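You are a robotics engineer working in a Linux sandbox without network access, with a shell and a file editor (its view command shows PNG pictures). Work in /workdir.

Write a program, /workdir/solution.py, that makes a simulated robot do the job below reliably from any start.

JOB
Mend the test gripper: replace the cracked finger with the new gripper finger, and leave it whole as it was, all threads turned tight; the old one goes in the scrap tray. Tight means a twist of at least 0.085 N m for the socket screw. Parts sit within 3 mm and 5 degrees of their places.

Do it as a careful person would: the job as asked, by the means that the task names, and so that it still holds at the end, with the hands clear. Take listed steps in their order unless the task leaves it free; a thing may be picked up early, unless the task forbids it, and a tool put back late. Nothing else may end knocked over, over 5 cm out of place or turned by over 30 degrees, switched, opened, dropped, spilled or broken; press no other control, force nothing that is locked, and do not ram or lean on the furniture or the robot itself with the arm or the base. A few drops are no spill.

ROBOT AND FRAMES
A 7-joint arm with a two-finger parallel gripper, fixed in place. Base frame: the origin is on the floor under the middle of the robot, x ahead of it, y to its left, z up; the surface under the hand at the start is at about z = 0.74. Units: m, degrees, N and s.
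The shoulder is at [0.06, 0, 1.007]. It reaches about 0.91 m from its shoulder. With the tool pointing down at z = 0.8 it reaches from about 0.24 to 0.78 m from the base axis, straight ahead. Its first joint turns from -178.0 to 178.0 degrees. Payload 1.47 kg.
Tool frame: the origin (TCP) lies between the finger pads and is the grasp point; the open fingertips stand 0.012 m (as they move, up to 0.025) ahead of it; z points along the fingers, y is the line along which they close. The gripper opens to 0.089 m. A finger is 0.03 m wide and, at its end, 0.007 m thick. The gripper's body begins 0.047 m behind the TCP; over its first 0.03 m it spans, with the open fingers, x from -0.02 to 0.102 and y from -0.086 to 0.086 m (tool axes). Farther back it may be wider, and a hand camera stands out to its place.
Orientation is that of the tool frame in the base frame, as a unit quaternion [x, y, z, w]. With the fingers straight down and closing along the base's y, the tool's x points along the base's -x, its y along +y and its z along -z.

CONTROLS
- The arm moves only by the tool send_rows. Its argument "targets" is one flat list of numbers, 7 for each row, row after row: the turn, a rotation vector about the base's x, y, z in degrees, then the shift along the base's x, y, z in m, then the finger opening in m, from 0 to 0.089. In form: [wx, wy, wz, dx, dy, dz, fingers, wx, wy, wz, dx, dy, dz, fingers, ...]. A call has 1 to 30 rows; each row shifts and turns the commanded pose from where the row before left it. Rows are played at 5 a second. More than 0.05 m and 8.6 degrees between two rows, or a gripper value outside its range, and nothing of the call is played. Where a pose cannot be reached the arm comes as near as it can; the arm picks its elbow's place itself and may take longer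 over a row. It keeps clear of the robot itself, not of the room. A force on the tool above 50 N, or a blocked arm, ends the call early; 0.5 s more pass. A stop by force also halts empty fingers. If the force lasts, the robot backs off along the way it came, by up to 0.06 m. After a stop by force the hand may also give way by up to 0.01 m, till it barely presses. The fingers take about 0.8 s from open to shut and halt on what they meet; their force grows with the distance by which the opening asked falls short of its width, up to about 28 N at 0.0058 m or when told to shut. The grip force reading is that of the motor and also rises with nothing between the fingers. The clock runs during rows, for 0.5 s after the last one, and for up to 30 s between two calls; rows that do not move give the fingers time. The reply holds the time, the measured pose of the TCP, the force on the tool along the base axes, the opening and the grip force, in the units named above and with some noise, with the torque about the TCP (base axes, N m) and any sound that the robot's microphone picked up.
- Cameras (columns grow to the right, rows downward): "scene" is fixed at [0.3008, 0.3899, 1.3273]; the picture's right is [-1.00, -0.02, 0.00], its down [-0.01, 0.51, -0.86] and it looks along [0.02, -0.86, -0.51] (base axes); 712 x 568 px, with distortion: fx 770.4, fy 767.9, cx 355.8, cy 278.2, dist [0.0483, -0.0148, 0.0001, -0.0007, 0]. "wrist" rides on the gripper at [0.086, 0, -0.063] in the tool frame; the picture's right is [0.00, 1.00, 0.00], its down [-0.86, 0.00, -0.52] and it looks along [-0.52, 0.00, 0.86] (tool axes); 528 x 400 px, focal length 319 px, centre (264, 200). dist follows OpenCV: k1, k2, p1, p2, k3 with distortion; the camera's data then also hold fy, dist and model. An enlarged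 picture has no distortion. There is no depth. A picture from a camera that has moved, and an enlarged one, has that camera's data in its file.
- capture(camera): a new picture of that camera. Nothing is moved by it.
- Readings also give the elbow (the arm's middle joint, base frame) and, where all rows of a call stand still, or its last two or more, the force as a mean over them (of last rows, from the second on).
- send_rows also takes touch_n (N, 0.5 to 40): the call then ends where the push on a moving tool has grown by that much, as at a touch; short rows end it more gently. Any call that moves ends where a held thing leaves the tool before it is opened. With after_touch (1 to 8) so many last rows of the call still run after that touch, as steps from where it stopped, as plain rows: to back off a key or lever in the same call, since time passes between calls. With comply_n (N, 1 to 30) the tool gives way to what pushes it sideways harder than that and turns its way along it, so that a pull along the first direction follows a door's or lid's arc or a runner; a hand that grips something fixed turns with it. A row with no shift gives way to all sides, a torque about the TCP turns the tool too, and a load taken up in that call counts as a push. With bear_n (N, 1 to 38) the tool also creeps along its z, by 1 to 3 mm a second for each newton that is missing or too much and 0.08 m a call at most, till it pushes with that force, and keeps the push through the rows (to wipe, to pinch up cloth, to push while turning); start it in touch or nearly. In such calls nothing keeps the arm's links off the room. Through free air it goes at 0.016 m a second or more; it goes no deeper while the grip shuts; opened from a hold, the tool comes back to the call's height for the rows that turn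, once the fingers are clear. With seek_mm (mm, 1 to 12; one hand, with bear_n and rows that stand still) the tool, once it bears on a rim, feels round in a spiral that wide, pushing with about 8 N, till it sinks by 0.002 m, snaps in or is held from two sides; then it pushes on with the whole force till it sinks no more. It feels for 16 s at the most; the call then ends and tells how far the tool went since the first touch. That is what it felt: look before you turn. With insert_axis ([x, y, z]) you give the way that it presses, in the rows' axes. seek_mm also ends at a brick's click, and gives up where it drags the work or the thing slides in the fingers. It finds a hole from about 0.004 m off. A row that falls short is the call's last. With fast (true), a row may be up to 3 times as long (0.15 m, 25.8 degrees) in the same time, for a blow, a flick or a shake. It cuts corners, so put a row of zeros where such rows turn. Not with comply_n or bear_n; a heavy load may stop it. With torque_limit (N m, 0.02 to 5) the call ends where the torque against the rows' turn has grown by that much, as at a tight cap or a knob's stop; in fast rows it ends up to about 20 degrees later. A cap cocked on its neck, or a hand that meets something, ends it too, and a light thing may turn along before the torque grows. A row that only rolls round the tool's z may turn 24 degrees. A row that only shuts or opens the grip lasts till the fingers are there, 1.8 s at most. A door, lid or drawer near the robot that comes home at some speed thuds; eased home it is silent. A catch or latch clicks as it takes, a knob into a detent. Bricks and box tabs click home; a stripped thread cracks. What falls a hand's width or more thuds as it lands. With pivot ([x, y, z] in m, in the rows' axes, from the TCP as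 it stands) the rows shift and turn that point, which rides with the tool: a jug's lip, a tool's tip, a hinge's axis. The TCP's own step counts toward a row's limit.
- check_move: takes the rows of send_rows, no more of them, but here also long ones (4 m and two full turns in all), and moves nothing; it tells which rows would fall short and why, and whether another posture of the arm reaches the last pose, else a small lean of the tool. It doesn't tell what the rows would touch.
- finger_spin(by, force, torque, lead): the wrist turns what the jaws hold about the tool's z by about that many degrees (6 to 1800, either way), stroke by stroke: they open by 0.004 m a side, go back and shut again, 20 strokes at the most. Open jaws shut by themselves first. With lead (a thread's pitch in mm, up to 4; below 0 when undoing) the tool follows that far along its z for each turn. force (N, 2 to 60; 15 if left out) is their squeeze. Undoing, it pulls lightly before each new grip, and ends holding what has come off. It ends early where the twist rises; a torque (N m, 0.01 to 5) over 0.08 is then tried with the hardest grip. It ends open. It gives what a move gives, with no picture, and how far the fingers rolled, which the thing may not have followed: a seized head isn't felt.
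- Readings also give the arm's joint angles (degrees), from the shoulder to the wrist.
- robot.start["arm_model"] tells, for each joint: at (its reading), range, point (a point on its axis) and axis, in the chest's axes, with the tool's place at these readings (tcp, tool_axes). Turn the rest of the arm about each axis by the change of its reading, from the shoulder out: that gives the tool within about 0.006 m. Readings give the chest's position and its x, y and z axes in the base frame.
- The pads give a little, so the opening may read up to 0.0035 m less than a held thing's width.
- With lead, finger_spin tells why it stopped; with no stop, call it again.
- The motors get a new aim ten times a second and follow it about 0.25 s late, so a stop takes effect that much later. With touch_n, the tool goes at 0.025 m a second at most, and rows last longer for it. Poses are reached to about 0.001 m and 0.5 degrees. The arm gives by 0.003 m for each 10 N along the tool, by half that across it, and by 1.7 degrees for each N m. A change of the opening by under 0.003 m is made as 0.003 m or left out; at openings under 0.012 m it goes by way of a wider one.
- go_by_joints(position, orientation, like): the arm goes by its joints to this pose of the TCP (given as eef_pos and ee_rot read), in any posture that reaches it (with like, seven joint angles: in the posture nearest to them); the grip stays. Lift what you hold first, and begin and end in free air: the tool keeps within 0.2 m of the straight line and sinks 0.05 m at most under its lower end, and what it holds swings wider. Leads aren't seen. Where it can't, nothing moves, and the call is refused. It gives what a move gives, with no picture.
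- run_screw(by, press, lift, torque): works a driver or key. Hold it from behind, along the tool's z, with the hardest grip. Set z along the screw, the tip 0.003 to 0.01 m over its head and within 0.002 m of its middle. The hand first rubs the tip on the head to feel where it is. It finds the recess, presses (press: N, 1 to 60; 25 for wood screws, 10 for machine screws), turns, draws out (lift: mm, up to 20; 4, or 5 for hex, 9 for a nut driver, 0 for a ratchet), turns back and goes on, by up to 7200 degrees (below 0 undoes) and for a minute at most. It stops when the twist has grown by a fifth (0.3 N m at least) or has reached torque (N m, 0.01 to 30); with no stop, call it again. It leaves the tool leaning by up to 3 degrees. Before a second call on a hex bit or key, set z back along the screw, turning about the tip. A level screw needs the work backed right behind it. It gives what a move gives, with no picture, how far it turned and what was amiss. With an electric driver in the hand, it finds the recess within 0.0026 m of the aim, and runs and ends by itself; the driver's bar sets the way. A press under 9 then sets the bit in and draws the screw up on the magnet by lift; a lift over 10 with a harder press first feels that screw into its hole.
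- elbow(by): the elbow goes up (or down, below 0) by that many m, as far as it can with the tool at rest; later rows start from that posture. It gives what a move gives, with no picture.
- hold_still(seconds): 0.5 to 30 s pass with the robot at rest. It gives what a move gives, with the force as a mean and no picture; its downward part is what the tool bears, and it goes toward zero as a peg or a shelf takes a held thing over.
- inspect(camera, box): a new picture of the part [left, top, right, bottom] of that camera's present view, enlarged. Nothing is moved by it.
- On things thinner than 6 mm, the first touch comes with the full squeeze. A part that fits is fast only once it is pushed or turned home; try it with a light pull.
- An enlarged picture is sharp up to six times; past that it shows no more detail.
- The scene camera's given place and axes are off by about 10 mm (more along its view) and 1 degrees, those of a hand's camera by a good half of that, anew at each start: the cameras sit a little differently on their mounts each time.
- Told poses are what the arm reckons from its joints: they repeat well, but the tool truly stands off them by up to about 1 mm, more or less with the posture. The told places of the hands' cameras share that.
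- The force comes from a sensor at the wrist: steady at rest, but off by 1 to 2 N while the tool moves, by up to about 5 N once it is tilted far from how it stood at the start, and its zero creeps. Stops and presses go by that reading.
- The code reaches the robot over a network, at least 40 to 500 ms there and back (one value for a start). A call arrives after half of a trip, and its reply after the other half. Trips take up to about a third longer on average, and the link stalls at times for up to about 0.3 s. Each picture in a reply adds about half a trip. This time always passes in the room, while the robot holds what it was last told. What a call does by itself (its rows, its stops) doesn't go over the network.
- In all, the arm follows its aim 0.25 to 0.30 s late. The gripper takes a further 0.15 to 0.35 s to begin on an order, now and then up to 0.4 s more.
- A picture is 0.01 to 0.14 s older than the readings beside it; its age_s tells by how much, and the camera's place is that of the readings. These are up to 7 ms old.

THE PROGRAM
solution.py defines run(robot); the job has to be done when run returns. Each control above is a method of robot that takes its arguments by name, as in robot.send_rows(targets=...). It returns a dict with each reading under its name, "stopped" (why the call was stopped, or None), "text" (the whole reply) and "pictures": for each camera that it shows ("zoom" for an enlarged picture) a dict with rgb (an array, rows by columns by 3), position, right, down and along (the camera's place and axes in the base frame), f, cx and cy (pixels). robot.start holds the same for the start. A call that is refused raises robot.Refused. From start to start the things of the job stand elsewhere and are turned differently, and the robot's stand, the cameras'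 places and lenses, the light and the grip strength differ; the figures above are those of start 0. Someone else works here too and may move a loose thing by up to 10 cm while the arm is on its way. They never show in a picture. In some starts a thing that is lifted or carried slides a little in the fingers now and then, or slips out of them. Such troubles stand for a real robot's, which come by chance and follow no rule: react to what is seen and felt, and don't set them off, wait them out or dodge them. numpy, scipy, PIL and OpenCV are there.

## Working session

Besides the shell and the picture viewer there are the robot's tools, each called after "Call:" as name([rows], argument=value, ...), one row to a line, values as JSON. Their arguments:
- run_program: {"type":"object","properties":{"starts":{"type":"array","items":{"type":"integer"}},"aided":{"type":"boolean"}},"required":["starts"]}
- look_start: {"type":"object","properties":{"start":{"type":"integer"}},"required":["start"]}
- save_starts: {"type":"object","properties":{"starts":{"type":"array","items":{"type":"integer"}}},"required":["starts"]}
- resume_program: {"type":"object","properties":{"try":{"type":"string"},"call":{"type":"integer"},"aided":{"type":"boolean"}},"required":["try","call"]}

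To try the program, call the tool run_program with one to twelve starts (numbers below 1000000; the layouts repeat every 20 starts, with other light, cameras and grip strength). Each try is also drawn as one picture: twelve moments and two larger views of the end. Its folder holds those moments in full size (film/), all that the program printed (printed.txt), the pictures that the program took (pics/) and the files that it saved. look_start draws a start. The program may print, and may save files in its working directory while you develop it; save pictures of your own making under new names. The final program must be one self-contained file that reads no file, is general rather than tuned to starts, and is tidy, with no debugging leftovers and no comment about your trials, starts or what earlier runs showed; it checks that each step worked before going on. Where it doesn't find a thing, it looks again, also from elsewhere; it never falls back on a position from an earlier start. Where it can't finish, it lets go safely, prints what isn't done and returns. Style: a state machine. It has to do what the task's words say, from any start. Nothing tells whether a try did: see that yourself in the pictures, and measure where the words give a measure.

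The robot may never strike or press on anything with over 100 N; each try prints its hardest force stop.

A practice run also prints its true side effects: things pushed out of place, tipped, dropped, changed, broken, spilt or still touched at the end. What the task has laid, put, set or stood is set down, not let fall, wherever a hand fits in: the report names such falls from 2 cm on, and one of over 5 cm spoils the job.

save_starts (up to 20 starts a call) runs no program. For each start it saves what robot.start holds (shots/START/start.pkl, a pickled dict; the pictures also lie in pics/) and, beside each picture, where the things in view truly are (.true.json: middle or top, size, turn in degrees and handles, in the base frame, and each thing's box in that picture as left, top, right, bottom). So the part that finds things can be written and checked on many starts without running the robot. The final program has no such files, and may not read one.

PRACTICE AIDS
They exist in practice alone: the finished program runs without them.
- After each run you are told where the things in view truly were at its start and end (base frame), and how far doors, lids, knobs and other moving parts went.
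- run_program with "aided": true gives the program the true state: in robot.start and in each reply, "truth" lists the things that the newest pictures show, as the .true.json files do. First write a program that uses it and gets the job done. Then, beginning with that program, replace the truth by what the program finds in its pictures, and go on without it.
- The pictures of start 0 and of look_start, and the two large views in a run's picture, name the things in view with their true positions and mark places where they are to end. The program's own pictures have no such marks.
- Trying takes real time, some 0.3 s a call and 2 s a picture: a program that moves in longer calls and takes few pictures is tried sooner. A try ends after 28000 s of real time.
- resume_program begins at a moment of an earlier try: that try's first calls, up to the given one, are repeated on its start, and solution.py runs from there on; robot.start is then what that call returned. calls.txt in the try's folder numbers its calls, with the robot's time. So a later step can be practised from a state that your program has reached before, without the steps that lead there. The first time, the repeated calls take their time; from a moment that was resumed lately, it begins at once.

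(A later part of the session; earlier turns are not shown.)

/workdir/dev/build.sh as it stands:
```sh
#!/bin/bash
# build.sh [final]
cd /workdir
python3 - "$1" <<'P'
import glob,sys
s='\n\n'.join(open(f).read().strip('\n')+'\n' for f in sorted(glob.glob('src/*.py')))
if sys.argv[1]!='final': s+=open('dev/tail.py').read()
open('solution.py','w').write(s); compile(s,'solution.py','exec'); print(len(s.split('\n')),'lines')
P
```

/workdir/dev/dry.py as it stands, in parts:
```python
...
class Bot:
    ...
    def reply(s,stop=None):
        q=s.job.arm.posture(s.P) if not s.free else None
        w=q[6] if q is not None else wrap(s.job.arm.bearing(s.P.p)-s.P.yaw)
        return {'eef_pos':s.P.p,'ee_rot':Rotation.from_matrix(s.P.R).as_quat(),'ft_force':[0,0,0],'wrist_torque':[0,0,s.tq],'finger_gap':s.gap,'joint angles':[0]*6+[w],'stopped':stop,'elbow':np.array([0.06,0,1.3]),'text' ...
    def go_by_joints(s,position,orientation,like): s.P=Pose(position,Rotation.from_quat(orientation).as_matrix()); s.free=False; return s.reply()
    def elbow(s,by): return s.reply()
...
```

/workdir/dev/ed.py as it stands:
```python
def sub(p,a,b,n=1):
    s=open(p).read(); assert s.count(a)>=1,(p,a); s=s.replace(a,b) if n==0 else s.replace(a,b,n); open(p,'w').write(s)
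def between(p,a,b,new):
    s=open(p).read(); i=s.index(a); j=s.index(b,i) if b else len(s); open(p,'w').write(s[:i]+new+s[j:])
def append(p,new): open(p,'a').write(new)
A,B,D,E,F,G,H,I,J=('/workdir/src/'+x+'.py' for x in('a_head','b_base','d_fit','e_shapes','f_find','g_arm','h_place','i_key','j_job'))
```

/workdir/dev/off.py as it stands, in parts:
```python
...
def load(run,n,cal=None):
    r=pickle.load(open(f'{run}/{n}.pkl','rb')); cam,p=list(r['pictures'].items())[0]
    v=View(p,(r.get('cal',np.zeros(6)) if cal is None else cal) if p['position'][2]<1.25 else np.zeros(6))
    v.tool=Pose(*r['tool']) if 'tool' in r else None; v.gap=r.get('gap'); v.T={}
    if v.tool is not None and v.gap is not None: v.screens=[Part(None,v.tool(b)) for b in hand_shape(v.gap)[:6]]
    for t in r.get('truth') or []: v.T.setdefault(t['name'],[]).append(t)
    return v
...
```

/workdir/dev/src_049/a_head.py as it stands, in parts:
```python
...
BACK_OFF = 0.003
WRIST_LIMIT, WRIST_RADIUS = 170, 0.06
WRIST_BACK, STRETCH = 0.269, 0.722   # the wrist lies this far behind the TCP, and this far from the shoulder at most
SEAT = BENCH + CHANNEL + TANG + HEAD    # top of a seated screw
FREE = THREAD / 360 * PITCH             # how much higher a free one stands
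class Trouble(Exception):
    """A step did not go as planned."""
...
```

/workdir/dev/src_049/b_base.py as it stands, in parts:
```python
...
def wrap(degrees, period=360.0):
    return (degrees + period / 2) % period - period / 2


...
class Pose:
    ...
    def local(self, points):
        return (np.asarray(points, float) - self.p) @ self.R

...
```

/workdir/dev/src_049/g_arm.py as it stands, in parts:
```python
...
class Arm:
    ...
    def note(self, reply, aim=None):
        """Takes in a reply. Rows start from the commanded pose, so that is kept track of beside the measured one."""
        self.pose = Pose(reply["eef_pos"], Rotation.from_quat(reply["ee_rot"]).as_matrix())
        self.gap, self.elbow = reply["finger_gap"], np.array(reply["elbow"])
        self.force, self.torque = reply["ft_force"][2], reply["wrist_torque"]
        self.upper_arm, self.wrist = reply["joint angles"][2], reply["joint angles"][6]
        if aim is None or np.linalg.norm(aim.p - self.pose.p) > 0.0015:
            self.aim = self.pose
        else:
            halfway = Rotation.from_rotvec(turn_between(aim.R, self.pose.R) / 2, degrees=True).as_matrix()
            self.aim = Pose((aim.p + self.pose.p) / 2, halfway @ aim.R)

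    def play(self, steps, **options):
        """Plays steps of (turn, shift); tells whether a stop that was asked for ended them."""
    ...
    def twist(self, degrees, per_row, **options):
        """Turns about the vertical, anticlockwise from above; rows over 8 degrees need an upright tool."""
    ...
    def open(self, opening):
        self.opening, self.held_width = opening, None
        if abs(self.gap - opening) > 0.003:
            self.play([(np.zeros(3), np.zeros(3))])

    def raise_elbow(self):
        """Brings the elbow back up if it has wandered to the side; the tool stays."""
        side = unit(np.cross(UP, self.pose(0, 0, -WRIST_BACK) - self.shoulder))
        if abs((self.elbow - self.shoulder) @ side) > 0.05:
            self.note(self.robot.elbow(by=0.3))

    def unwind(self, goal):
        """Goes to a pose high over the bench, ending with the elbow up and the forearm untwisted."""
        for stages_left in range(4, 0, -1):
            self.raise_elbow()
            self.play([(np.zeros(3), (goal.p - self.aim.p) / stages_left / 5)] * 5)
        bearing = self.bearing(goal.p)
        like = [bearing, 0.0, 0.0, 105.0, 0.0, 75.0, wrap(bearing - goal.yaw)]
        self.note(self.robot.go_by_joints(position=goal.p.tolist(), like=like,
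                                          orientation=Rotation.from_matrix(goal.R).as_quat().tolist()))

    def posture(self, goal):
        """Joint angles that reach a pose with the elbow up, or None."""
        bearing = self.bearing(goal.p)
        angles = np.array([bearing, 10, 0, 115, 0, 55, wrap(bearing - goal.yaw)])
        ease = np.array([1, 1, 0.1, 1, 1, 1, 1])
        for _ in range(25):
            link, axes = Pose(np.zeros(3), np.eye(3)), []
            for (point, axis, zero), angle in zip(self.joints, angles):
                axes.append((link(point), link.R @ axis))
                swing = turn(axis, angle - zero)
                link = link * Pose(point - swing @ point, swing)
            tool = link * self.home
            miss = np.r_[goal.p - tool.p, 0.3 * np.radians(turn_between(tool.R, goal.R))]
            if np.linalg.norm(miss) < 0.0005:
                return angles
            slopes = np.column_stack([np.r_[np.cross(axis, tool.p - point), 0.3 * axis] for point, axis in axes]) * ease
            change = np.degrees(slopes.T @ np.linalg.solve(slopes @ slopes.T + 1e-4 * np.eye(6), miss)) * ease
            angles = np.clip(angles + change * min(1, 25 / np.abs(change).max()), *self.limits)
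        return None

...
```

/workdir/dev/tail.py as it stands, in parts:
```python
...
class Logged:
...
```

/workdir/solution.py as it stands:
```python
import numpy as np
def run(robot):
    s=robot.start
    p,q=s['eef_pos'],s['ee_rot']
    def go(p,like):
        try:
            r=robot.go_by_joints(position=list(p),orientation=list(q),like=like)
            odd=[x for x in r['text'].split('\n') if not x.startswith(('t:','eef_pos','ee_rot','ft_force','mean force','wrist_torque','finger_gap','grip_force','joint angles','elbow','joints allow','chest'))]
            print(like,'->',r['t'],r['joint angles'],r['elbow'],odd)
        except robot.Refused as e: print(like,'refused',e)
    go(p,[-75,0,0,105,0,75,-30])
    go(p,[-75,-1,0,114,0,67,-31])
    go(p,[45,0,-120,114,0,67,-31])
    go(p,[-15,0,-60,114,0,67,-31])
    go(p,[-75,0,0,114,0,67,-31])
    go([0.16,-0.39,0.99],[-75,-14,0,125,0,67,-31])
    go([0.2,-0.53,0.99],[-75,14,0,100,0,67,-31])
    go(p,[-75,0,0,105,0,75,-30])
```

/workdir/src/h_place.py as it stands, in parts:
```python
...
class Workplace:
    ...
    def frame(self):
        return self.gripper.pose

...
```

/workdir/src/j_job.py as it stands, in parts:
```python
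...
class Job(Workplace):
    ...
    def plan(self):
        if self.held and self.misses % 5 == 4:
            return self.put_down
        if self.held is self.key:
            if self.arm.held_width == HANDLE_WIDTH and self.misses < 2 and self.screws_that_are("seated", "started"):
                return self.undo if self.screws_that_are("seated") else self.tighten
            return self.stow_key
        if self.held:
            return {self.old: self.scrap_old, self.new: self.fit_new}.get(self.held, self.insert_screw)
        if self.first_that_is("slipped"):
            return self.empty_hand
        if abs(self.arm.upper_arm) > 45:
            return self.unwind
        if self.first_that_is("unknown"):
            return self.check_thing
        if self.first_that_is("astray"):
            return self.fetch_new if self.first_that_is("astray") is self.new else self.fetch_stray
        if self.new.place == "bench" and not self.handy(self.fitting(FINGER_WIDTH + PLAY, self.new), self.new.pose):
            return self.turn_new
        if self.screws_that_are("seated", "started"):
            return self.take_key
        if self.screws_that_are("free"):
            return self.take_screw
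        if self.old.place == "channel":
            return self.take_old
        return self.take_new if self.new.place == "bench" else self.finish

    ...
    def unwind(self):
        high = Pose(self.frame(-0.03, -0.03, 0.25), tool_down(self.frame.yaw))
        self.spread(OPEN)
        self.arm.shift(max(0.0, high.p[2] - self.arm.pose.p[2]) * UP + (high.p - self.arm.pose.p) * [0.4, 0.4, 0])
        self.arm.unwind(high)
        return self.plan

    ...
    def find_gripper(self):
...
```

```bash
cd /workdir; export OMP_NUM_THREADS=1; grep -l "find_gripper" runs/0[2-4]*/printed.txt | head; grep -n "upper_arm\|\.wrist\b" src/*.py | grep -v "^src/i_key" ; python3 - <<'E'
exec(open('/workdir/dev/ed.py').read())
sub(G,'''        self.upper_arm, self.wrist = reply["joint angles"][2], reply["joint angles"][6]
''','''        self.angles = np.array(reply["joint angles"])
        self.upper_arm, self.wrist = self.angles[2], self.angles[6]
''')
between(G,'    def unwind(self, goal):','    def posture(self','''    def unwind(self, goal):
        """Goes to a pose high over the bench, ending with the elbow up and the upper arm untwisted."""
        self.twist(self.wrist, 24)
        for stages_left in range(4, 0, -1):
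            self.raise_elbow()
            self.play([(np.zeros(3), (goal.p - self.aim.p) / stages_left / 5)] * 5)
        bearing, orientation = self.bearing(goal.p), Rotation.from_matrix(goal.R).as_quat().tolist()
        untwisted = [bearing, 0, 0, 105, 0, 75, wrap(bearing - goal.yaw)]
        for stages_left in range(int(abs(self.upper_arm) / 70) + 1, 0, -1):
            like = self.angles + (untwisted - self.angles) / stages_left
            self.note(self.robot.go_by_joints(position=goal.p.tolist(), orientation=orientation, like=like.tolist()))
        if abs(self.upper_arm) > TWISTED:
            raise Trouble("the upper arm stays twisted")

''')
sub(J,"abs(self.arm.upper_arm) > 45","abs(self.arm.upper_arm) > TWISTED")
sub(A,"WRIST_LIMIT, WRIST_RADIUS = 170, 0.06\n","WRIST_LIMIT, WRIST_RADIUS = 170, 0.06\nTWISTED = 45            # from this turn on, the upper arm is unwound\n")
E
cat dev/mkex.py dev/mkx.py | head -60
```

```text
runs/029_start91/printed.txt
src/g_arm.py:25:        self.upper_arm, self.wrist = reply["joint angles"][2], reply["joint angles"][6]
src/g_arm.py:78:            wound = self.wrist if start is self.aim else 0
src/g_arm.py:116:        rows, wrist = int(np.ceil(abs(degrees) / per_row)) or 1, self.wrist
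src/g_arm.py:119:        if abs(self.wrist - wrist) > 140 and not stopped:
src/g_arm.py:120:            self.gearing = float(np.clip(abs(degrees / (self.wrist - wrist)), 1, 1.08))
src/g_arm.py:125:        return (WRIST_LIMIT + sense * self.wrist) * self.gearing
src/g_arm.py:129:        return sorted((1, -1), key=lambda side: side * self.wrist)
src/j_job.py:55:        if abs(self.arm.upper_arm) > 45:
src/j_job.py:177:            return abs(wrap((pose * hold.inverse()).yaw - self.arm.bearing(rest.p)) + self.arm.wrist)
# mkex.py RUN body.py : solution.py = src + dev tail + state of RUN + experiment body
exec(open('/workdir/dev/off.py').read())
import os
run=sys.argv[1]; m=pickle.load(open(f'/workdir/runs/{run}/meta.pkl','rb')); l=m['looks'][-1]
st=pickle.load(open('/workdir/shots/0/start.pkl','rb'))
os.system('/workdir/dev/build.sh')
s=open('/workdir/solution.py').read()
s+=f"\nFRAME=Pose({l['frame'][0].tolist()},{l['frame'][1].tolist()}); CAL=np.array({l['cal'].tolist()})\n"+f"MODEL={json.loads(json.dumps(st['arm_model'],default=lambda x:np.asarray(x).tolist()))}\n"+open(sys.argv[2]).read()
open('/workdir/solution.py','w').write(s)
# mkx.py RUN old|screw : experiment that goes on from the last locate of a failed run
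import sys,pickle,os
run,kind=sys.argv[1:3]; m=pickle.load(open(f'/workdir/runs/{run}/meta.pkl','rb')); f=[f for f in m['fits'] if f['tag']=='check_thing'][-1]
open('/tmp/body.py','w').write(f'''
def run(robot):
    global JOB
    R = Logged(robot)
    R.start = dict(R.start); R.start.setdefault('arm_model', MODEL); R.start.update(robot.hold_still(seconds=0.5)); R.start['pictures'] = robot.capture(camera='wrist')['pictures']
    j = JOB = Job(R); j.eye.error = CAL; j.gripper.pose = j.leaflet.pose = FRAME
    POSE = Pose({f['pose'][0].tolist()},{f['pose'][1].tolist()})
    try:
        j.earlier = views = j.overview()
        for thing in (j.tray, j.block, j.new): j.find(thing, views)
        j.see_leaflet(views)
        if '{kind}' == 'old':
            for s in j.screws.values(): s.place = 'new finger'
            j.new.shape = finger_shape('blue', HOLES); j.old.pose = POSE; j.old.lose()
            j.take_new = lambda: None
        else:
            j.old.pose = j.seat; a, b = j.screws.values(); b.pose = j.screw_seat(HOLES[1]).shifted(FREE * UP); b.place = 'free'; a.pose = POSE; a.lose()
            j.take_screw = lambda: None
        j.find_gripper = j.plan
        j.run()
    except Exception: print(traceback.format_exc()[-500:])
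    finally: pickle.dump({{k: DEV[k] for k in ('looks', 'fits')}}, open('meta.pkl', 'wb'))
''')
os.system(f'python3 /workdir/dev/mkex.py {run} /tmp/body.py')
```

Call:
save_starts(starts=[400,401,402,403,404,405,406,407,408,409,410,411,412,413,414,415,416,417,418,419])

```text
shots/400: start.pkl, pics/000_scene.true.json, pics/000_wrist.true.json
shots/401: start.pkl, pics/000_scene.true.json, pics/000_wrist.true.json
shots/402: start.pkl, pics/000_scene.true.json, pics/000_wrist.true.json
shots/403: start.pkl, pics/000_scene.true.json, pics/000_wrist.true.json
shots/404: start.pkl, pics/000_scene.true.json, pics/000_wrist.true.json
shots/405: start.pkl, pics/000_scene.true.json, pics/000_wrist.true.json
shots/406: start.pkl, pics/000_scene.true.json, pics/000_wrist.true.json
shots/407: start.pkl, pics/000_scene.true.json, pics/000_wrist.true.json
shots/408: start.pkl, pics/000_scene.true.json, pics/000_wrist.true.json
shots/409: start.pkl, pics/000_scene.true.json, pics/000_wrist.true.json
shots/410: start.pkl, pics/000_scene.true.json, pics/000_wrist.true.json
shots/411: start.pkl, pics/000_scene.true.json, pics/000_wrist.true.json
shots/412: start.pkl, pics/000_scene.true.json, pics/000_wrist.true.json
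shots/413: start.pkl, pics/000_scene.true.json, pics/000_wrist.true.json
shots/414: start.pkl, pics/000_scene.true.json, pics/000_wrist.true.json
shots/415: start.pkl, pics/000_scene.true.json, pics/000_wrist.true.json
shots/416: start.pkl, pics/000_scene.true.json, pics/000_wrist.true.json
shots/417: start.pkl, pics/000_scene.true.json, pics/000_wrist.true.json
shots/418: start.pkl, pics/000_scene.true.json, pics/000_wrist.true.json
shots/419: start.pkl, pics/000_scene.true.json, pics/000_wrist.true.json
```

Call:
save_starts(starts=[420,421,422,423,424,425,426,427,428,429,430,431,432,433,434,435,436,437,438,439])

```text
shots/420: start.pkl, pics/000_scene.true.json, pics/000_wrist.true.json
shots/421: start.pkl, pics/000_scene.true.json, pics/000_wrist.true.json
shots/422: start.pkl, pics/000_scene.true.json, pics/000_wrist.true.json
shots/423: start.pkl, pics/000_scene.true.json, pics/000_wrist.true.json
shots/424: start.pkl, pics/000_scene.true.json, pics/000_wrist.true.json
shots/425: start.pkl, pics/000_scene.true.json, pics/000_wrist.true.json
shots/426: start.pkl, pics/000_scene.true.json, pics/000_wrist.true.json
shots/427: start.pkl, pics/000_scene.true.json, pics/000_wrist.true.json
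shots/428: start.pkl, pics/000_scene.true.json, pics/000_wrist.true.json
shots/429: start.pkl, pics/000_scene.true.json, pics/000_wrist.true.json
shots/430: start.pkl, pics/000_scene.true.json, pics/000_wrist.true.json
shots/431: start.pkl, pics/000_scene.true.json, pics/000_wrist.true.json
shots/432: start.pkl, pics/000_scene.true.json, pics/000_wrist.true.json
shots/433: start.pkl, pics/000_scene.true.json, pics/000_wrist.true.json
shots/434: start.pkl, pics/000_scene.true.json, pics/000_wrist.true.json
shots/435: start.pkl, pics/000_scene.true.json, pics/000_wrist.true.json
shots/436: start.pkl, pics/000_scene.true.json, pics/000_wrist.true.json
shots/437: start.pkl, pics/000_scene.true.json, pics/000_wrist.true.json
shots/438: start.pkl, pics/000_scene.true.json, pics/000_wrist.true.json
shots/439: start.pkl, pics/000_scene.true.json, pics/000_wrist.true.json
```

Call:
save_starts(starts=[440,441,442,443,444,445,446,447,448,449,450,451,452,453,454,455,456,457,458,459])

```text
shots/440: start.pkl, pics/000_scene.true.json, pics/000_wrist.true.json
shots/441: start.pkl, pics/000_scene.true.json, pics/000_wrist.true.json
shots/442: start.pkl, pics/000_scene.true.json, pics/000_wrist.true.json
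shots/443: start.pkl, pics/000_scene.true.json, pics/000_wrist.true.json
shots/444: start.pkl, pics/000_scene.true.json, pics/000_wrist.true.json
shots/445: start.pkl, pics/000_scene.true.json, pics/000_wrist.true.json
shots/446: start.pkl, pics/000_scene.true.json, pics/000_wrist.true.json
shots/447: start.pkl, pics/000_scene.true.json, pics/000_wrist.true.json
shots/448: start.pkl, pics/000_scene.true.json, pics/000_wrist.true.json
shots/449: start.pkl, pics/000_scene.true.json, pics/000_wrist.true.json
shots/450: start.pkl, pics/000_scene.true.json, pics/000_wrist.true.json
shots/451: start.pkl, pics/000_scene.true.json, pics/000_wrist.true.json
shots/452: start.pkl, pics/000_scene.true.json, pics/000_wrist.true.json
shots/453: start.pkl, pics/000_scene.true.json, pics/000_wrist.true.json
shots/454: start.pkl, pics/000_scene.true.json, pics/000_wrist.true.json
shots/455: start.pkl, pics/000_scene.true.json, pics/000_wrist.true.json
shots/456: start.pkl, pics/000_scene.true.json, pics/000_wrist.true.json
shots/457: start.pkl, pics/000_scene.true.json, pics/000_wrist.true.json
shots/458: start.pkl, pics/000_scene.true.json, pics/000_wrist.true.json
shots/459: start.pkl, pics/000_scene.true.json, pics/000_wrist.true.json
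```

```bash
cd /workdir; python3 - <<'E'
import pickle,numpy as np
for s in list(range(400,460)):
    d=pickle.load(open(f'shots/{s}/start.pkl','rb'))
    a=d['joint angles']
    print(s,np.round(d['eef_pos'],2).tolist(),np.round(a).astype(int).tolist(),np.round(d['elbow'],2).tolist(), '' if d['ee_rot']==[0,1,0,0] else d['ee_rot']) if abs(a[2])>15 or abs(a[6])>150 else 0
E
```

```text
400 [0.41, -0.1, 1.1] [-94, -45, 50, 114, 33, 98, 131] [0.11, 0.18, 1.24] 
402 [0.41, 0.07, 1.07] [84, -45, -49, 121, -32, 92, -137] [0.08, -0.19, 1.24] [-0.001, 1.0, -0.002, 0.001]
406 [0.4, 0.19, 1.1] [67, -21, -30, 112, -10, 86, -141] [0.06, -0.07, 1.3] 
408 [0.48, -0.11, 1.07] [-56, -12, 37, 109, 7, 80, 160] [0.08, 0.03, 1.3] 
412 [0.37, 0.13, 1.09] [70, -35, -34, 122, -19, 89, -138] [0.04, -0.14, 1.27] 
415 [0.34, 0.15, 1.01] [60, -35, -26, 138, -15, 75, -137] [0.01, -0.12, 1.27] [0.001, 1.0, 0.0, -0.001]
416 [0.39, -0.05, 1.1] [-96, -59, 47, 117, 40, 107, 127] [0.12, 0.23, 1.19] [0.0, 1.0, 0.001, -0.001]
417 [0.39, 0.23, 1.08] [54, -16, -16, 115, -5, 81, -141] [0.05, -0.04, 1.3] 
418 [0.46, 0.05, 1.04] [48, -19, -36, 120, -11, 76, -163] [0.05, -0.06, 1.3] 
419 [0.41, 0.21, 1.04] [54, -14, -21, 119, -5, 75, -144] [0.06, -0.03, 1.3] 
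421 [-0.17, 0.35, 1.08] [147, -12, -22, 111, -4, 81, -53] [0.08, 0.01, 1.3] 
422 [0.33, 0.15, 1.03] [62, -38, -25, 137, -16, 79, -135] [0.01, -0.14, 1.27] [-0.001, 1.0, 0.0, 0.001]
426 [0.4, 0.04, 1.08] [80, -49, -46, 121, -33, 96, -139] [0.06, -0.2, 1.23] [0.0, 1.0, 0.001, 0.0]
428 [0.53, -0.02, 1.03] [95, -38, -76, 107, -37, 85, -154] [0.13, -0.17, 1.24] 
429 [0.39, -0.06, 1.09] [64, -51, -45, 120, -34, 99, -154] [0.0, -0.2, 1.22] [0.001, 1.0, 0.0, 0.0]
430 [0.44, -0.15, 1.02] [-42, -14, 18, 122, 4, 72, 154] [0.05, 0.03, 1.3] [0.0, 1.0, 0.0, -0.002]
431 [0.41, -0.35, 1.06] [-70, 2, 26, 99, -1, 79, 136] [0.1, -0.05, 1.3] 
432 [0.44, 0.01, 1.05] [79, -46, -55, 121, -36, 89, -145] [0.07, -0.19, 1.23] 
435 [0.45, -0.08, 1.05] [-40, -16, 25, 118, 7, 77, 162] [0.04, 0.04, 1.3] [0.001, 1.0, 0.0, 0.0]
436 [0.43, 0.21, 1.1] [50, -10, -18, 106, -3, 84, -148] [0.07, -0.01, 1.3] 
437 [0.44, -0.07, 1.09] [-93, -45, 54, 112, 35, 97, 136] [0.11, 0.18, 1.24] [0.0, 1.0, -0.001, 0.0]
438 [0.36, 0.15, 1.03] [67, -34, -32, 133, -18, 78, -137] [0.04, -0.13, 1.27] 
444 [0.4, -0.1, 1.05] [-94, -50, 52, 124, 37, 92, 127] [0.12, 0.2, 1.22] 
445 [0.42, 0.2, 1.04] [65, -16, -32, 120, -8, 74, -143] [0.07, -0.05, 1.3] [0.001, 1.0, 0.001, 0.0]
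448 [0.49, 0.07, 1.04] [93, -33, -67, 114, -30, 82, -145] [0.12, -0.14, 1.26] [-0.001, 1.0, 0.0, 0.001]
451 [0.46, -0.2, 1.08] [-34, -6, 8, 106, 1, 81, 153] [0.08, -0.01, 1.3] [0.0, 1.0, -0.001, 0.001]
454 [0.41, -0.17, 1.09] [-37, -18, 9, 115, 3, 83, 151] [0.03, 0.03, 1.3] 
456 [0.41, -0.17, 1.07] [-40, -18, 11, 118, 3, 80, 150] [0.03, 0.03, 1.3] 
458 [0.42, -0.02, 1.01] [76, -53, -56, 128, -41, 88, -144] [0.05, -0.22, 1.21] [-0.001, 1.0, 0.0, 0.001]
```

```bash
cd /workdir; dev/build.sh; cat >> solution.py <<'E'

def run(robot):
    global JOB
    j = JOB = Job(Logged(robot))
    trace = []
    _note = j.arm.note
    def spy_note(reply, aim=None):
        _note(reply, aim); trace.append((j.arm.angles.copy(), j.arm.elbow.copy()))
    j.arm.note = spy_note
    for k in range(3):
        try:
            j.find_gripper(); break
        except Exception as e: print('!!', e)
    if j.frame:
        print('elbow y', [int(1000 * j.frame.local(e)[1]) for a, e in trace], 'z', int(1000 * min(e[2] for a, e in trace)))
    print('j3', [int(a[2]) for a, e in trace], 'j7', [int(a[6]) for a, e in trace])
E
```

```text
2328 lines
```

Call:
run_program(starts=[311,303,428,429,416,458,448,444,418,435,421,400], aided=true)

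```text
start 311: the program ran to its end; ended at 17 s after 11 calls; force stops 0; side effects: none; picture: runs/058_start311/film.png
truly, at the start (base frame, m): socket screw middle [0.406, -0.497, 0.773], turned -135.0 degrees; socket screw middle [0.388, -0.479, 0.773], turned -135.0 degrees; cracked finger middle [0.373, -0.46, 0.778], turned -135.0 degrees; scrap top [0.527, -0.329, 0.744], turned -135.0 degrees; motor driver middle [0.583, -0.11, 0.753], turned -135.0 degrees; motor driver middle [0.633, -0.06, 0.755], turned -135.0 degrees; plug-in relay middle [0.619, -0.188, 0.758], turned -135.0 degrees; motor driver middle [0.682, -0.011, 0.753], turned -135.0 degrees; plug-in relay middle [0.667, -0.236, 0.758], turned -135.0 degrees; motor driver middle [0.732, 0.039, 0.755], turned -135.0 degrees; scrap tray middle [0.527, -0.329, 0.754], turned -135.0 degrees; processor card middle [0.722, -0.3, 0.776], turned -135.0 degrees; motor driver middle [0.781, 0.088, 0.755], turned -135.0 degrees
truly, at the end (base frame, m): gripper finger middle [0.167, -0.515, 0.75], turned -1.0 degrees; socket screw middle [0.406, -0.497, 0.773], turned -135.0 degrees; socket screw middle [0.388, -0.479, 0.773], turned -135.0 degrees; cracked finger middle [0.373, -0.46, 0.778], turned -135.0 degrees; scrap top [0.527, -0.329, 0.744], turned -135.0 degrees; hex key middle [0.327, -0.646, 0.797], turned -125.0 degrees; tool block middle [0.344, -0.626, 0.756], turned -125.0 degrees; scrap tray middle [0.527, -0.329, 0.754], turned -135.0 degrees; leaflet middle [0.676, -0.658, 0.873], turned -129.0 degrees
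elbow y [22, 35, 15, 40, 55, 106, 124, 62, 83] z 1258
j3 [-45, -38, -45, -34, -45, -56, -54, 0, 0] j7 [-20, -23, -36, -40, -56, -78, -97, -12, -21]

start 303: the program ran to its end; ended at 15 s after 10 calls; force stops 0; side effects: none; picture: runs/058_start303/film.png
truly, at the start (base frame, m): gripper finger middle [0.458, 0.197, 0.75], turned 26.0 degrees; socket screw middle [0.497, 0.407, 0.773], turned -45.0 degrees; socket screw middle [0.479, 0.388, 0.773], turned -45.0 degrees; cracked finger middle [0.46, 0.373, 0.778], turned -45.0 degrees; scrap top [0.329, 0.527, 0.744], turned -45.0 degrees
truly, at the end (base frame, m): gripper finger middle [0.458, 0.197, 0.75], turned 26.0 degrees; socket screw middle [0.497, 0.407, 0.773], turned -45.0 degrees; socket screw middle [0.479, 0.388, 0.773], turned -45.0 degrees; cracked finger middle [0.46, 0.373, 0.778], turned -45.0 degrees; scrap top [0.329, 0.527, 0.744], turned -45.0 degrees; hex key middle [0.648, 0.274, 0.797], turned -34.0 degrees; tool block middle [0.628, 0.29, 0.756], turned -34.0 degrees; scrap tray middle [0.329, 0.527, 0.754], turned -45.0 degrees; leaflet middle [0.61, 0.662, 0.873], turned -42.0 degrees
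elbow y [166, 112, 99, 73, 32, -11, 19, 32] z 1265
j3 [36, 6, 16, 25, 34, 38, 2, 2] j7 [22, 42, 54, 66, 80, 95, -2, -5]

start 428: the program ran to its end; ended at 16 s after 12 calls; force stops 0; side effects: none; picture: runs/058_start428/film.png
truly, at the start (base frame, m): gripper finger middle [0.373, -0.229, 0.75], turned -35.0 degrees; socket screw middle [0.489, -0.064, 0.773], turned -90.0 degrees; socket screw middle [0.463, -0.064, 0.773], turned -90.0 degrees; cracked finger middle [0.439, -0.061, 0.778], turned -90.0 degrees; scrap top [0.455, 0.14, 0.744], turned -90.0 degrees; hex key middle [0.499, -0.257, 0.797], turned -100.0 degrees; leaflet middle [0.779, -0.094, 0.873], turned -89.0 degrees; scrap tray middle [0.455, 0.14, 0.754], turned -90.0 degrees; tool block middle [0.505, -0.232, 0.756], turned -100.0 degrees; processor card middle [0.572, 0.298, 0.776], turned -90.0 degrees; plug-in relay middle [0.488, 0.305, 0.758], turned -90.0 degrees; card stand middle [0.575, 0.298, 0.748], turned -90.0 degrees
truly, at the end (base frame, m): gripper finger middle [0.373, -0.229, 0.75], turned -35.0 degrees; socket screw middle [0.489, -0.064, 0.773], turned -90.0 degrees; socket screw middle [0.463, -0.064, 0.773], turned -90.0 degrees; cracked finger middle [0.439, -0.061, 0.778], turned -90.0 degrees; scrap top [0.455, 0.14, 0.744], turned -90.0 degrees; hex key middle [0.499, -0.257, 0.797], turned -100.0 degrees; tool block middle [0.505, -0.232, 0.756], turned -100.0 degrees; scrap tray middle [0.455, 0.14, 0.754], turned -90.0 degrees; leaflet middle [0.779, -0.094, 0.873], turned -89.0 degrees
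elbow y [33, -15, 7, -19, 5, -13, 12, 3, 82, 96] z 1246
j3 [-70, -60, -53, -48, -40, -38, -30, -28, 0, -4] j7 [-23, -17, -20, -18, -22, -20, -25, -25, -12, -16]

start 429: the program ran to its end; ended at 14 s after 10 calls; force stops 0; side effects: none; picture: runs/058_start429/film.png
truly, at the start (base frame, m): gripper finger middle [0.575, 0.046, 0.75], turned -171.0 degrees; socket screw middle [0.568, 0.265, 0.773], turned -45.0 degrees; socket screw middle [0.549, 0.247, 0.773], turned -45.0 degrees; cracked finger middle [0.531, 0.232, 0.778], turned -45.0 degrees; scrap top [0.4, 0.385, 0.744], turned -45.0 degrees
truly, at the end (base frame, m): gripper finger middle [0.575, 0.046, 0.75], turned -171.0 degrees; socket screw middle [0.568, 0.265, 0.773], turned -45.0 degrees; socket screw middle [0.549, 0.247, 0.773], turned -45.0 degrees; cracked finger middle [0.531, 0.232, 0.778], turned -45.0 degrees; scrap top [0.4, 0.385, 0.744], turned -45.0 degrees; hex key middle [0.727, 0.177, 0.797], turned -35.0 degrees; tool block middle [0.706, 0.194, 0.756], turned -35.0 degrees; scrap tray middle [0.4, 0.385, 0.754], turned -45.0 degrees; leaflet middle [0.788, 0.391, 0.873], turned -59.0 degrees
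elbow y [183, 202, 188, 173, 158, 144, 145, 172] z 1281
j3 [-25, -18, -13, -8, -5, -1, -1, -5] j7 [-22, -26, -20, -13, -8, -2, -21, -34]

start 416: the program ran to its end; ended at 17 s after 10 calls; force stops 0; side effects: none; picture: runs/058_start416/film.png
truly, at the start (base frame, m): gripper finger middle [0.412, -0.358, 0.75], turned 2.0 degrees; socket screw middle [0.489, -0.164, 0.773], turned -90.0 degrees; socket screw middle [0.463, -0.164, 0.773], turned -90.0 degrees; cracked finger middle [0.439, -0.161, 0.778], turned -90.0 degrees; scrap top [0.455, 0.04, 0.744], turned -90.0 degrees; scrap tray middle [0.455, 0.04, 0.754], turned -90.0 degrees; plug-in relay middle [0.42, 0.205, 0.758], turned -90.0 degrees; plug-in relay middle [0.488, 0.205, 0.758], turned -90.0 degrees; hex key middle [0.556, -0.352, 0.797], turned -94.0 degrees; processor card middle [0.572, 0.198, 0.776], turned -90.0 degrees
truly, at the end (base frame, m): gripper finger middle [0.412, -0.358, 0.75], turned 2.0 degrees; socket screw middle [0.489, -0.164, 0.773], turned -90.0 degrees; socket screw middle [0.463, -0.164, 0.773], turned -90.0 degrees; cracked finger middle [0.439, -0.161, 0.778], turned -90.0 degrees; scrap top [0.455, 0.04, 0.744], turned -90.0 degrees; hex key middle [0.556, -0.352, 0.797], turned -94.0 degrees; tool block middle [0.56, -0.327, 0.756], turned -94.0 degrees; scrap tray middle [0.455, 0.04, 0.754], turned -90.0 degrees; leaflet middle [0.765, -0.061, 0.873], turned -84.0 degrees
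elbow y [300, 200, 194, 188, 181, 172, 165, 195] z 1266
j3 [37, 10, 8, 6, 4, 2, -2, -7] j7 [21, 39, 36, 33, 31, 28, -22, -34]

start 458: the program ran to its end; ended at 18 s after 12 calls; force stops 0; side effects: none; picture: runs/058_start458/film.png
truly, at the start (base frame, m): gripper finger middle [0.404, -0.292, 0.75], turned -139.0 degrees; socket screw middle [0.489, -0.164, 0.773], turned -90.0 degrees; socket screw middle [0.463, -0.164, 0.773], turned -90.0 degrees; cracked finger middle [0.439, -0.161, 0.778], turned -90.0 degrees; scrap top [0.455, 0.04, 0.744], turned -90.0 degrees; scrap tray middle [0.455, 0.04, 0.754], turned -90.0 degrees; plug-in relay middle [0.42, 0.205, 0.758], turned -90.0 degrees; plug-in relay middle [0.488, 0.205, 0.758], turned -90.0 degrees; processor card middle [0.572, 0.198, 0.776], turned -90.0 degrees; card stand middle [0.575, 0.198, 0.748], turned -90.0 degrees; leaflet middle [0.751, -0.103, 0.873], turned -100.0 degrees; hex key middle [0.524, -0.367, 0.797], turned -78.0 degrees; tool block middle [0.521, -0.341, 0.756], turned -78.0 degrees
truly, at the end (base frame, m): gripper finger middle [0.404, -0.292, 0.75], turned -139.0 degrees; socket screw middle [0.489, -0.164, 0.773], turned -90.0 degrees; socket screw middle [0.463, -0.164, 0.773], turned -90.0 degrees; cracked finger middle [0.439, -0.161, 0.778], turned -90.0 degrees; scrap top [0.455, 0.04, 0.744], turned -90.0 degrees; hex key middle [0.524, -0.367, 0.797], turned -78.0 degrees; tool block middle [0.521, -0.341, 0.756], turned -78.0 degrees; scrap tray middle [0.455, 0.04, 0.754], turned -90.0 degrees; leaflet middle [0.751, -0.103, 0.873], turned -100.0 degrees
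elbow y [67, 133, 132, 130, 130, 131, 131, 131, 182, 210] z 1271
j3 [-39, -16, -19, -22, -22, -25, -25, -28, 0, -7] j7 [-20, -31, -36, -40, -40, -45, -45, -50, -21, -31]

start 448: the program ran to its end; ended at 19 s after 11 calls; force stops 0; side effects: none; picture: runs/058_start448/film.png
truly, at the start (base frame, m): gripper finger middle [0.373, -0.229, 0.75], turned -35.0 degrees; socket screw middle [0.489, -0.064, 0.773], turned -90.0 degrees; socket screw middle [0.463, -0.064, 0.773], turned -90.0 degrees; cracked finger middle [0.439, -0.061, 0.778], turned -90.0 degrees; scrap top [0.455, 0.14, 0.744], turned -90.0 degrees; scrap tray middle [0.455, 0.14, 0.754], turned -90.0 degrees; processor card middle [0.572, 0.298, 0.776], turned -90.0 degrees; plug-in relay middle [0.488, 0.305, 0.758], turned -90.0 degrees; plug-in relay middle [0.42, 0.305, 0.758], turned -90.0 degrees; card stand middle [0.575, 0.298, 0.748], turned -90.0 degrees; hex key middle [0.499, -0.257, 0.797], turned -100.0 degrees; leaflet middle [0.779, -0.094, 0.873], turned -89.0 degrees; tool block middle [0.505, -0.232, 0.756], turned -100.0 degrees; motor driver middle [0.34, 0.335, 0.753], turned -90.0 degrees
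truly, at the end (base frame, m): gripper finger middle [0.373, -0.229, 0.75], turned -35.0 degrees; socket screw middle [0.489, -0.064, 0.773], turned -90.0 degrees; socket screw middle [0.463, -0.064, 0.773], turned -90.0 degrees; cracked finger middle [0.439, -0.061, 0.778], turned -90.0 degrees; scrap top [0.455, 0.14, 0.744], turned -90.0 degrees; hex key middle [0.499, -0.257, 0.797], turned -100.0 degrees; tool block middle [0.505, -0.232, 0.756], turned -100.0 degrees; scrap tray middle [0.455, 0.14, 0.754], turned -90.0 degrees; leaflet middle [0.779, -0.094, 0.873], turned -89.0 degrees
elbow y [16, 53, 40, 27, 20, 20, 13, 79, 89] z 1251
j3 [-48, -21, -22, -23, -24, -24, -26, 0, -3] j7 [-15, -22, -24, -27, -30, -30, -33, -9, -13]

start 444: the program ran to its end; ended at 15 s after 10 calls; force stops 0; side effects: none; picture: runs/058_start444/film.png
truly, at the start (base frame, m): gripper finger middle [0.171, -0.567, 0.75], turned 162.0 degrees; socket screw middle [0.336, -0.497, 0.773], turned -135.0 degrees; socket screw middle [0.317, -0.479, 0.773], turned -135.0 degrees; cracked finger middle [0.302, -0.46, 0.778], turned -135.0 degrees; scrap top [0.456, -0.329, 0.744], turned -135.0 degrees; motor driver middle [0.513, -0.11, 0.753], turned -135.0 degrees; plug-in relay middle [0.548, -0.187, 0.758], turned -135.0 degrees; motor driver middle [0.562, -0.06, 0.755], turned -135.0 degrees; plug-in relay middle [0.596, -0.236, 0.758], turned -135.0 degrees; motor driver middle [0.612, -0.011, 0.753], turned -135.0 degrees; scrap tray middle [0.456, -0.329, 0.754], turned -135.0 degrees; motor driver middle [0.661, 0.039, 0.755], turned -135.0 degrees; processor card middle [0.651, -0.3, 0.776], turned -135.0 degrees; card stand middle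 [0.653, -0.302, 0.748], turned -135.0 degrees
truly, at the end (base frame, m): gripper finger middle [0.171, -0.567, 0.75], turned 162.0 degrees; socket screw middle [0.336, -0.497, 0.773], turned -135.0 degrees; socket screw middle [0.317, -0.479, 0.773], turned -135.0 degrees; cracked finger middle [0.302, -0.46, 0.778], turned -135.0 degrees; scrap top [0.456, -0.329, 0.744], turned -135.0 degrees; scrap tray middle [0.456, -0.329, 0.754], turned -135.0 degrees; hex key middle [0.314, -0.708, 0.797], turned -135.0 degrees; tool block middle [0.333, -0.69, 0.756], turned -135.0 degrees; plug-in relay middle [0.548, -0.187, 0.758], turned -135.0 degrees; plug-in relay middle [0.596, -0.236, 0.758], turned -135.0 degrees
elbow y [229, 164, 163, 161, 156, 146, 147, 152] z 1280
j3 [37, 16, 8, 1, -4, -10, -10, -12] j7 [18, 30, 20, 11, 2, -6, -15, -21]

start 418: the program ran to its end; ended at 12 s after 9 calls; force stops 0; side effects: none; picture: runs/058_start418/film.png
truly, at the start (base frame, m): gripper finger middle [0.404, -0.292, 0.75], turned -139.0 degrees; socket screw middle [0.489, -0.164, 0.773], turned -90.0 degrees; socket screw middle [0.463, -0.164, 0.773], turned -90.0 degrees; cracked finger middle [0.439, -0.161, 0.778], turned -90.0 degrees; scrap top [0.455, 0.04, 0.744], turned -90.0 degrees; scrap tray middle [0.455, 0.04, 0.754], turned -90.0 degrees; processor card middle [0.572, 0.198, 0.776], turned -90.0 degrees; plug-in relay middle [0.488, 0.205, 0.758], turned -90.0 degrees; plug-in relay middle [0.42, 0.205, 0.758], turned -90.0 degrees; card stand middle [0.575, 0.198, 0.748], turned -90.0 degrees; motor driver middle [0.34, 0.235, 0.753], turned -90.0 degrees; leaflet middle [0.751, -0.103, 0.873], turned -100.0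 degrees
truly, at the end (base frame, m): gripper finger middle [0.404, -0.292, 0.75], turned -139.0 degrees; socket screw middle [0.489, -0.164, 0.773], turned -90.0 degrees; socket screw middle [0.463, -0.164, 0.773], turned -90.0 degrees; cracked finger middle [0.439, -0.161, 0.778], turned -90.0 degrees; scrap top [0.455, 0.04, 0.744], turned -90.0 degrees; hex key middle [0.524, -0.367, 0.797], turned -78.0 degrees; tool block middle [0.521, -0.341, 0.756], turned -78.0 degrees; scrap tray middle [0.455, 0.04, 0.754], turned -90.0 degrees; leaflet middle [0.751, -0.103, 0.873], turned -100.0 degrees
elbow y [144, 132, 129, 127, 128, 174, 200] z 1282
j3 [-14, -20, -24, -28, -33, -1, -8] j7 [-6, -11, -18, -24, -32, -23, -34]

start 435: the program ran to its end; ended at 12 s after 9 calls; force stops 0; side effects: none; picture: runs/058_start435/film.png
truly, at the start (base frame, m): gripper finger middle [0.548, 0.119, 0.75], turned -86.0 degrees; socket screw middle [0.568, 0.336, 0.773], turned -45.0 degrees; socket screw middle [0.549, 0.317, 0.773], turned -45.0 degrees; cracked finger middle [0.531, 0.302, 0.778], turned -45.0 degrees; scrap top [0.4, 0.456, 0.744], turned -45.0 degrees; hex key middle [0.664, 0.152, 0.797], turned -48.0 degrees; tool block middle [0.648, 0.173, 0.756], turned -48.0 degrees
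truly, at the end (base frame, m): gripper finger middle [0.548, 0.119, 0.75], turned -86.0 degrees; socket screw middle [0.568, 0.336, 0.773], turned -45.0 degrees; socket screw middle [0.549, 0.317, 0.773], turned -45.0 degrees; cracked finger middle [0.531, 0.302, 0.778], turned -45.0 degrees; scrap top [0.4, 0.456, 0.744], turned -45.0 degrees; hex key middle [0.664, 0.152, 0.797], turned -48.0 degrees; tool block middle [0.648, 0.173, 0.756], turned -48.0 degrees; scrap tray middle [0.4, 0.456, 0.754], turned -45.0 degrees; leaflet middle [0.73, 0.614, 0.873], turned -52.0 degrees
elbow y [137, 140, 125, 97, 67, 92, 110] z 1282
j3 [6, 13, 21, 28, 33, 0, 0] j7 [4, 16, 29, 43, 56, -10, -17]

start 421: the program ran to its end; ended at 13 s after 9 calls; force stops 0; side effects: none; picture: runs/058_start421/film.png
truly, at the start (base frame, m): gripper finger middle [0.332, 0.534, 0.75], turned -96.0 degrees; socket screw middle [0.214, 0.639, 0.773], turned 0.0 degrees; socket screw middle [0.214, 0.613, 0.773], turned 0.0 degrees; cracked finger middle [0.212, 0.589, 0.778], turned 0.0 degrees; scrap top [0.01, 0.605, 0.744], turned 0.0 degrees; motor driver middle [-0.185, 0.49, 0.753], turned 0.0 degrees; motor driver middle [-0.255, 0.49, 0.755], turned 0.0 degrees; plug-in relay middle [-0.155, 0.57, 0.758], turned 0.0 degrees; plug-in relay middle [-0.155, 0.638, 0.758], turned 0.0 degrees
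truly, at the end (base frame, m): gripper finger middle [0.332, 0.534, 0.75], turned -96.0 degrees; socket screw middle [0.214, 0.639, 0.773], turned 0.0 degrees; socket screw middle [0.214, 0.613, 0.773], turned 0.0 degrees; cracked finger middle [0.212, 0.589, 0.778], turned 0.0 degrees; scrap top [0.01, 0.605, 0.744], turned 0.0 degrees; hex key middle [0.36, 0.664, 0.797], turned -7.0 degrees; scrap tray middle [0.01, 0.605, 0.754], turned 0.0 degrees; tool block middle [0.334, 0.669, 0.756], turned -7.0 degrees; plug-in relay middle [-0.155, 0.57, 0.758], turned 0.0 degrees; plug-in relay middle [-0.155, 0.638, 0.758], turned 0.0 degrees; leaflet middle [0.268, 0.922, 0.873], turned 12.0 degrees
elbow y [133, 129, 141, 160, 165, 125, 148] z 1270
j3 [-18, -24, -30, -36, -37, 2, 2] j7 [0, -12, -26, -41, -55, -11, -19]

start 400: the program ran to its end; ended at 15 s after 10 calls; force stops 0; side effects: none; picture: runs/058_start400/film.png
truly, at the start (base frame, m): gripper finger middle [0.125, -0.36, 0.75], turned -2.0 degrees; socket screw middle [0.3, -0.462, 0.773], turned -135.0 degrees; socket screw middle [0.282, -0.443, 0.773], turned -135.0 degrees; cracked finger middle [0.267, -0.425, 0.778], turned -135.0 degrees; scrap top [0.421, -0.294, 0.744], turned -135.0 degrees; motor driver middle [0.477, -0.074, 0.753], turned -135.0 degrees; plug-in relay middle [0.513, -0.152, 0.758], turned -135.0 degrees; motor driver middle [0.527, -0.025, 0.755], turned -135.0 degrees; plug-in relay middle [0.561, -0.2, 0.758], turned -135.0 degrees; scrap tray middle [0.421, -0.294, 0.754], turned -135.0 degrees; motor driver middle [0.576, 0.025, 0.753], turned -135.0 degrees; processor card middle [0.615, -0.265, 0.776], turned -135.0 degrees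; motor driver middle [0.626, 0.074, 0.755], turned -135.0 degrees; card stand middle [0.617, -0.267, 0.748], turned -135.0 degrees
truly, at the end (base frame, m): gripper finger middle [0.125, -0.36, 0.75], turned -2.0 degrees; socket screw middle [0.3, -0.462, 0.773], turned -135.0 degrees; socket screw middle [0.282, -0.443, 0.773], turned -135.0 degrees; cracked finger middle [0.267, -0.425, 0.778], turned -135.0 degrees; scrap top [0.421, -0.294, 0.744], turned -135.0 degrees; hex key middle [0.206, -0.653, 0.797], turned -123.0 degrees; scrap tray middle [0.421, -0.294, 0.754], turned -135.0 degrees; tool block middle [0.222, -0.632, 0.756], turned -123.0 degrees; leaflet middle [0.551, -0.541, 0.873], turned -131.0 degrees
elbow y [212, 190, 185, 178, 167, 150, 150, 174] z 1287
j3 [34, 27, 19, 11, 5, 0, -1, -5] j7 [18, 22, 11, 2, -6, -14, -19, -31]
```

```bash
cd /workdir; dev/build.sh final; python3 - <<'E'
import pickle,json,numpy as np
st=pickle.load(open('/workdir/shots/310/start.pkl','rb'))
M=json.loads(json.dumps(st['arm_model'],default=lambda x:np.asarray(x).tolist()))
open('/workdir/solution.py','a').write(f'''
def run(robot):
    class R:
        start=dict(robot.start)
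        def __getattr__(s,n): return getattr(robot,n)
    R.start.setdefault('arm_model',{M})
    arm=Arm(R()); _note=arm.note
    def note(reply,aim=None):
        _note(reply,aim); print(reply['t'],arm.angles,arm.elbow)
    arm.note=note
    arm.unwind(arm.pose)
''')
E
```

```text
2221 lines
```

Call:
resume_program(try="050_start310", call=220)

```text
start 310: the program ran to its end; ended at 410 s after 8 calls; force stops 0; side effects: none; picture: runs/059_start310/film.png
truly, at the start (base frame, m): gripper finger middle [0.094, -0.467, 0.75], turned 85.0 degrees; socket screw middle [0.23, -0.462, 0.773], turned -135.0 degrees; socket screw middle [0.211, -0.443, 0.773], turned -135.0 degrees; cracked finger middle [0.196, -0.425, 0.778], turned -135.0 degrees; scrap top [0.35, -0.294, 0.744], turned -135.0 degrees; hex key middle [0.151, -0.605, 0.797], turned -138.0 degrees; tool block middle [0.171, -0.589, 0.756], turned -138.0 degrees; scrap tray middle [0.35, -0.294, 0.754], turned -135.0 degrees; leaflet middle [0.347, -0.665, 0.873], turned -146.0 degrees
truly, at the end (base frame, m): gripper finger middle [0.093, -0.466, 0.75], turned 85.0 degrees; socket screw middle [0.229, -0.462, 0.778], turned -81.0 degrees; socket screw middle [0.069, -0.462, 0.75], turned 146.0 degrees; cracked finger middle [0.196, -0.425, 0.778], turned -135.0 degrees; scrap top [0.35, -0.294, 0.744], turned -135.0 degrees; hex key middle [0.152, -0.605, 0.797], turned -138.0 degrees; tool block middle [0.171, -0.588, 0.756], turned -138.0 degrees; leaflet middle [0.347, -0.665, 0.873], turned -146.0 degrees; scrap tray middle [0.35, -0.294, 0.754], turned -135.0 degrees
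396.9 [  96.4    1.1 -171.9  114.3    0.2   66.8    0.4] [ 0.0721 -0.0451  1.301 ]
398.6 [  96.4    1.1 -172.   114.3    0.2   66.7    0.2] [ 0.0721 -0.0451  1.301 ]
400.4 [  96.4    1.1 -172.   114.3    0.2   66.7    0.2] [ 0.0721 -0.0451  1.301 ]
402.1 [  96.4    1.1 -172.   114.3    0.2   66.7    0.2] [ 0.0721 -0.0451  1.301 ]
403.9 [  96.4    1.1 -172.   114.3    0.2   66.7    0.2] [ 0.0721 -0.0451  1.301 ]
406.0 [  36.8    3.3 -113.4  114.5    3.2   66.7  -33.3] [ 0.086 -0.041  1.301]
408.1 [-23.7  -1.8 -51.2 114.4  -1.4  66.7 -29.6] [ 0.0649 -0.0469  1.301 ]
410.2 [-50.4  -1.2 -24.8 114.3  -0.4  66.8 -30.3] [ 0.0693 -0.0458  1.3011]
```

```bash
cd /workdir; awk 'length>120 {print FILENAME": "FNR}' src/*.py; dev/build.sh final; tail -4 solution.py
```

```text
2221 lines


def run(robot):
    Job(robot).run()
```

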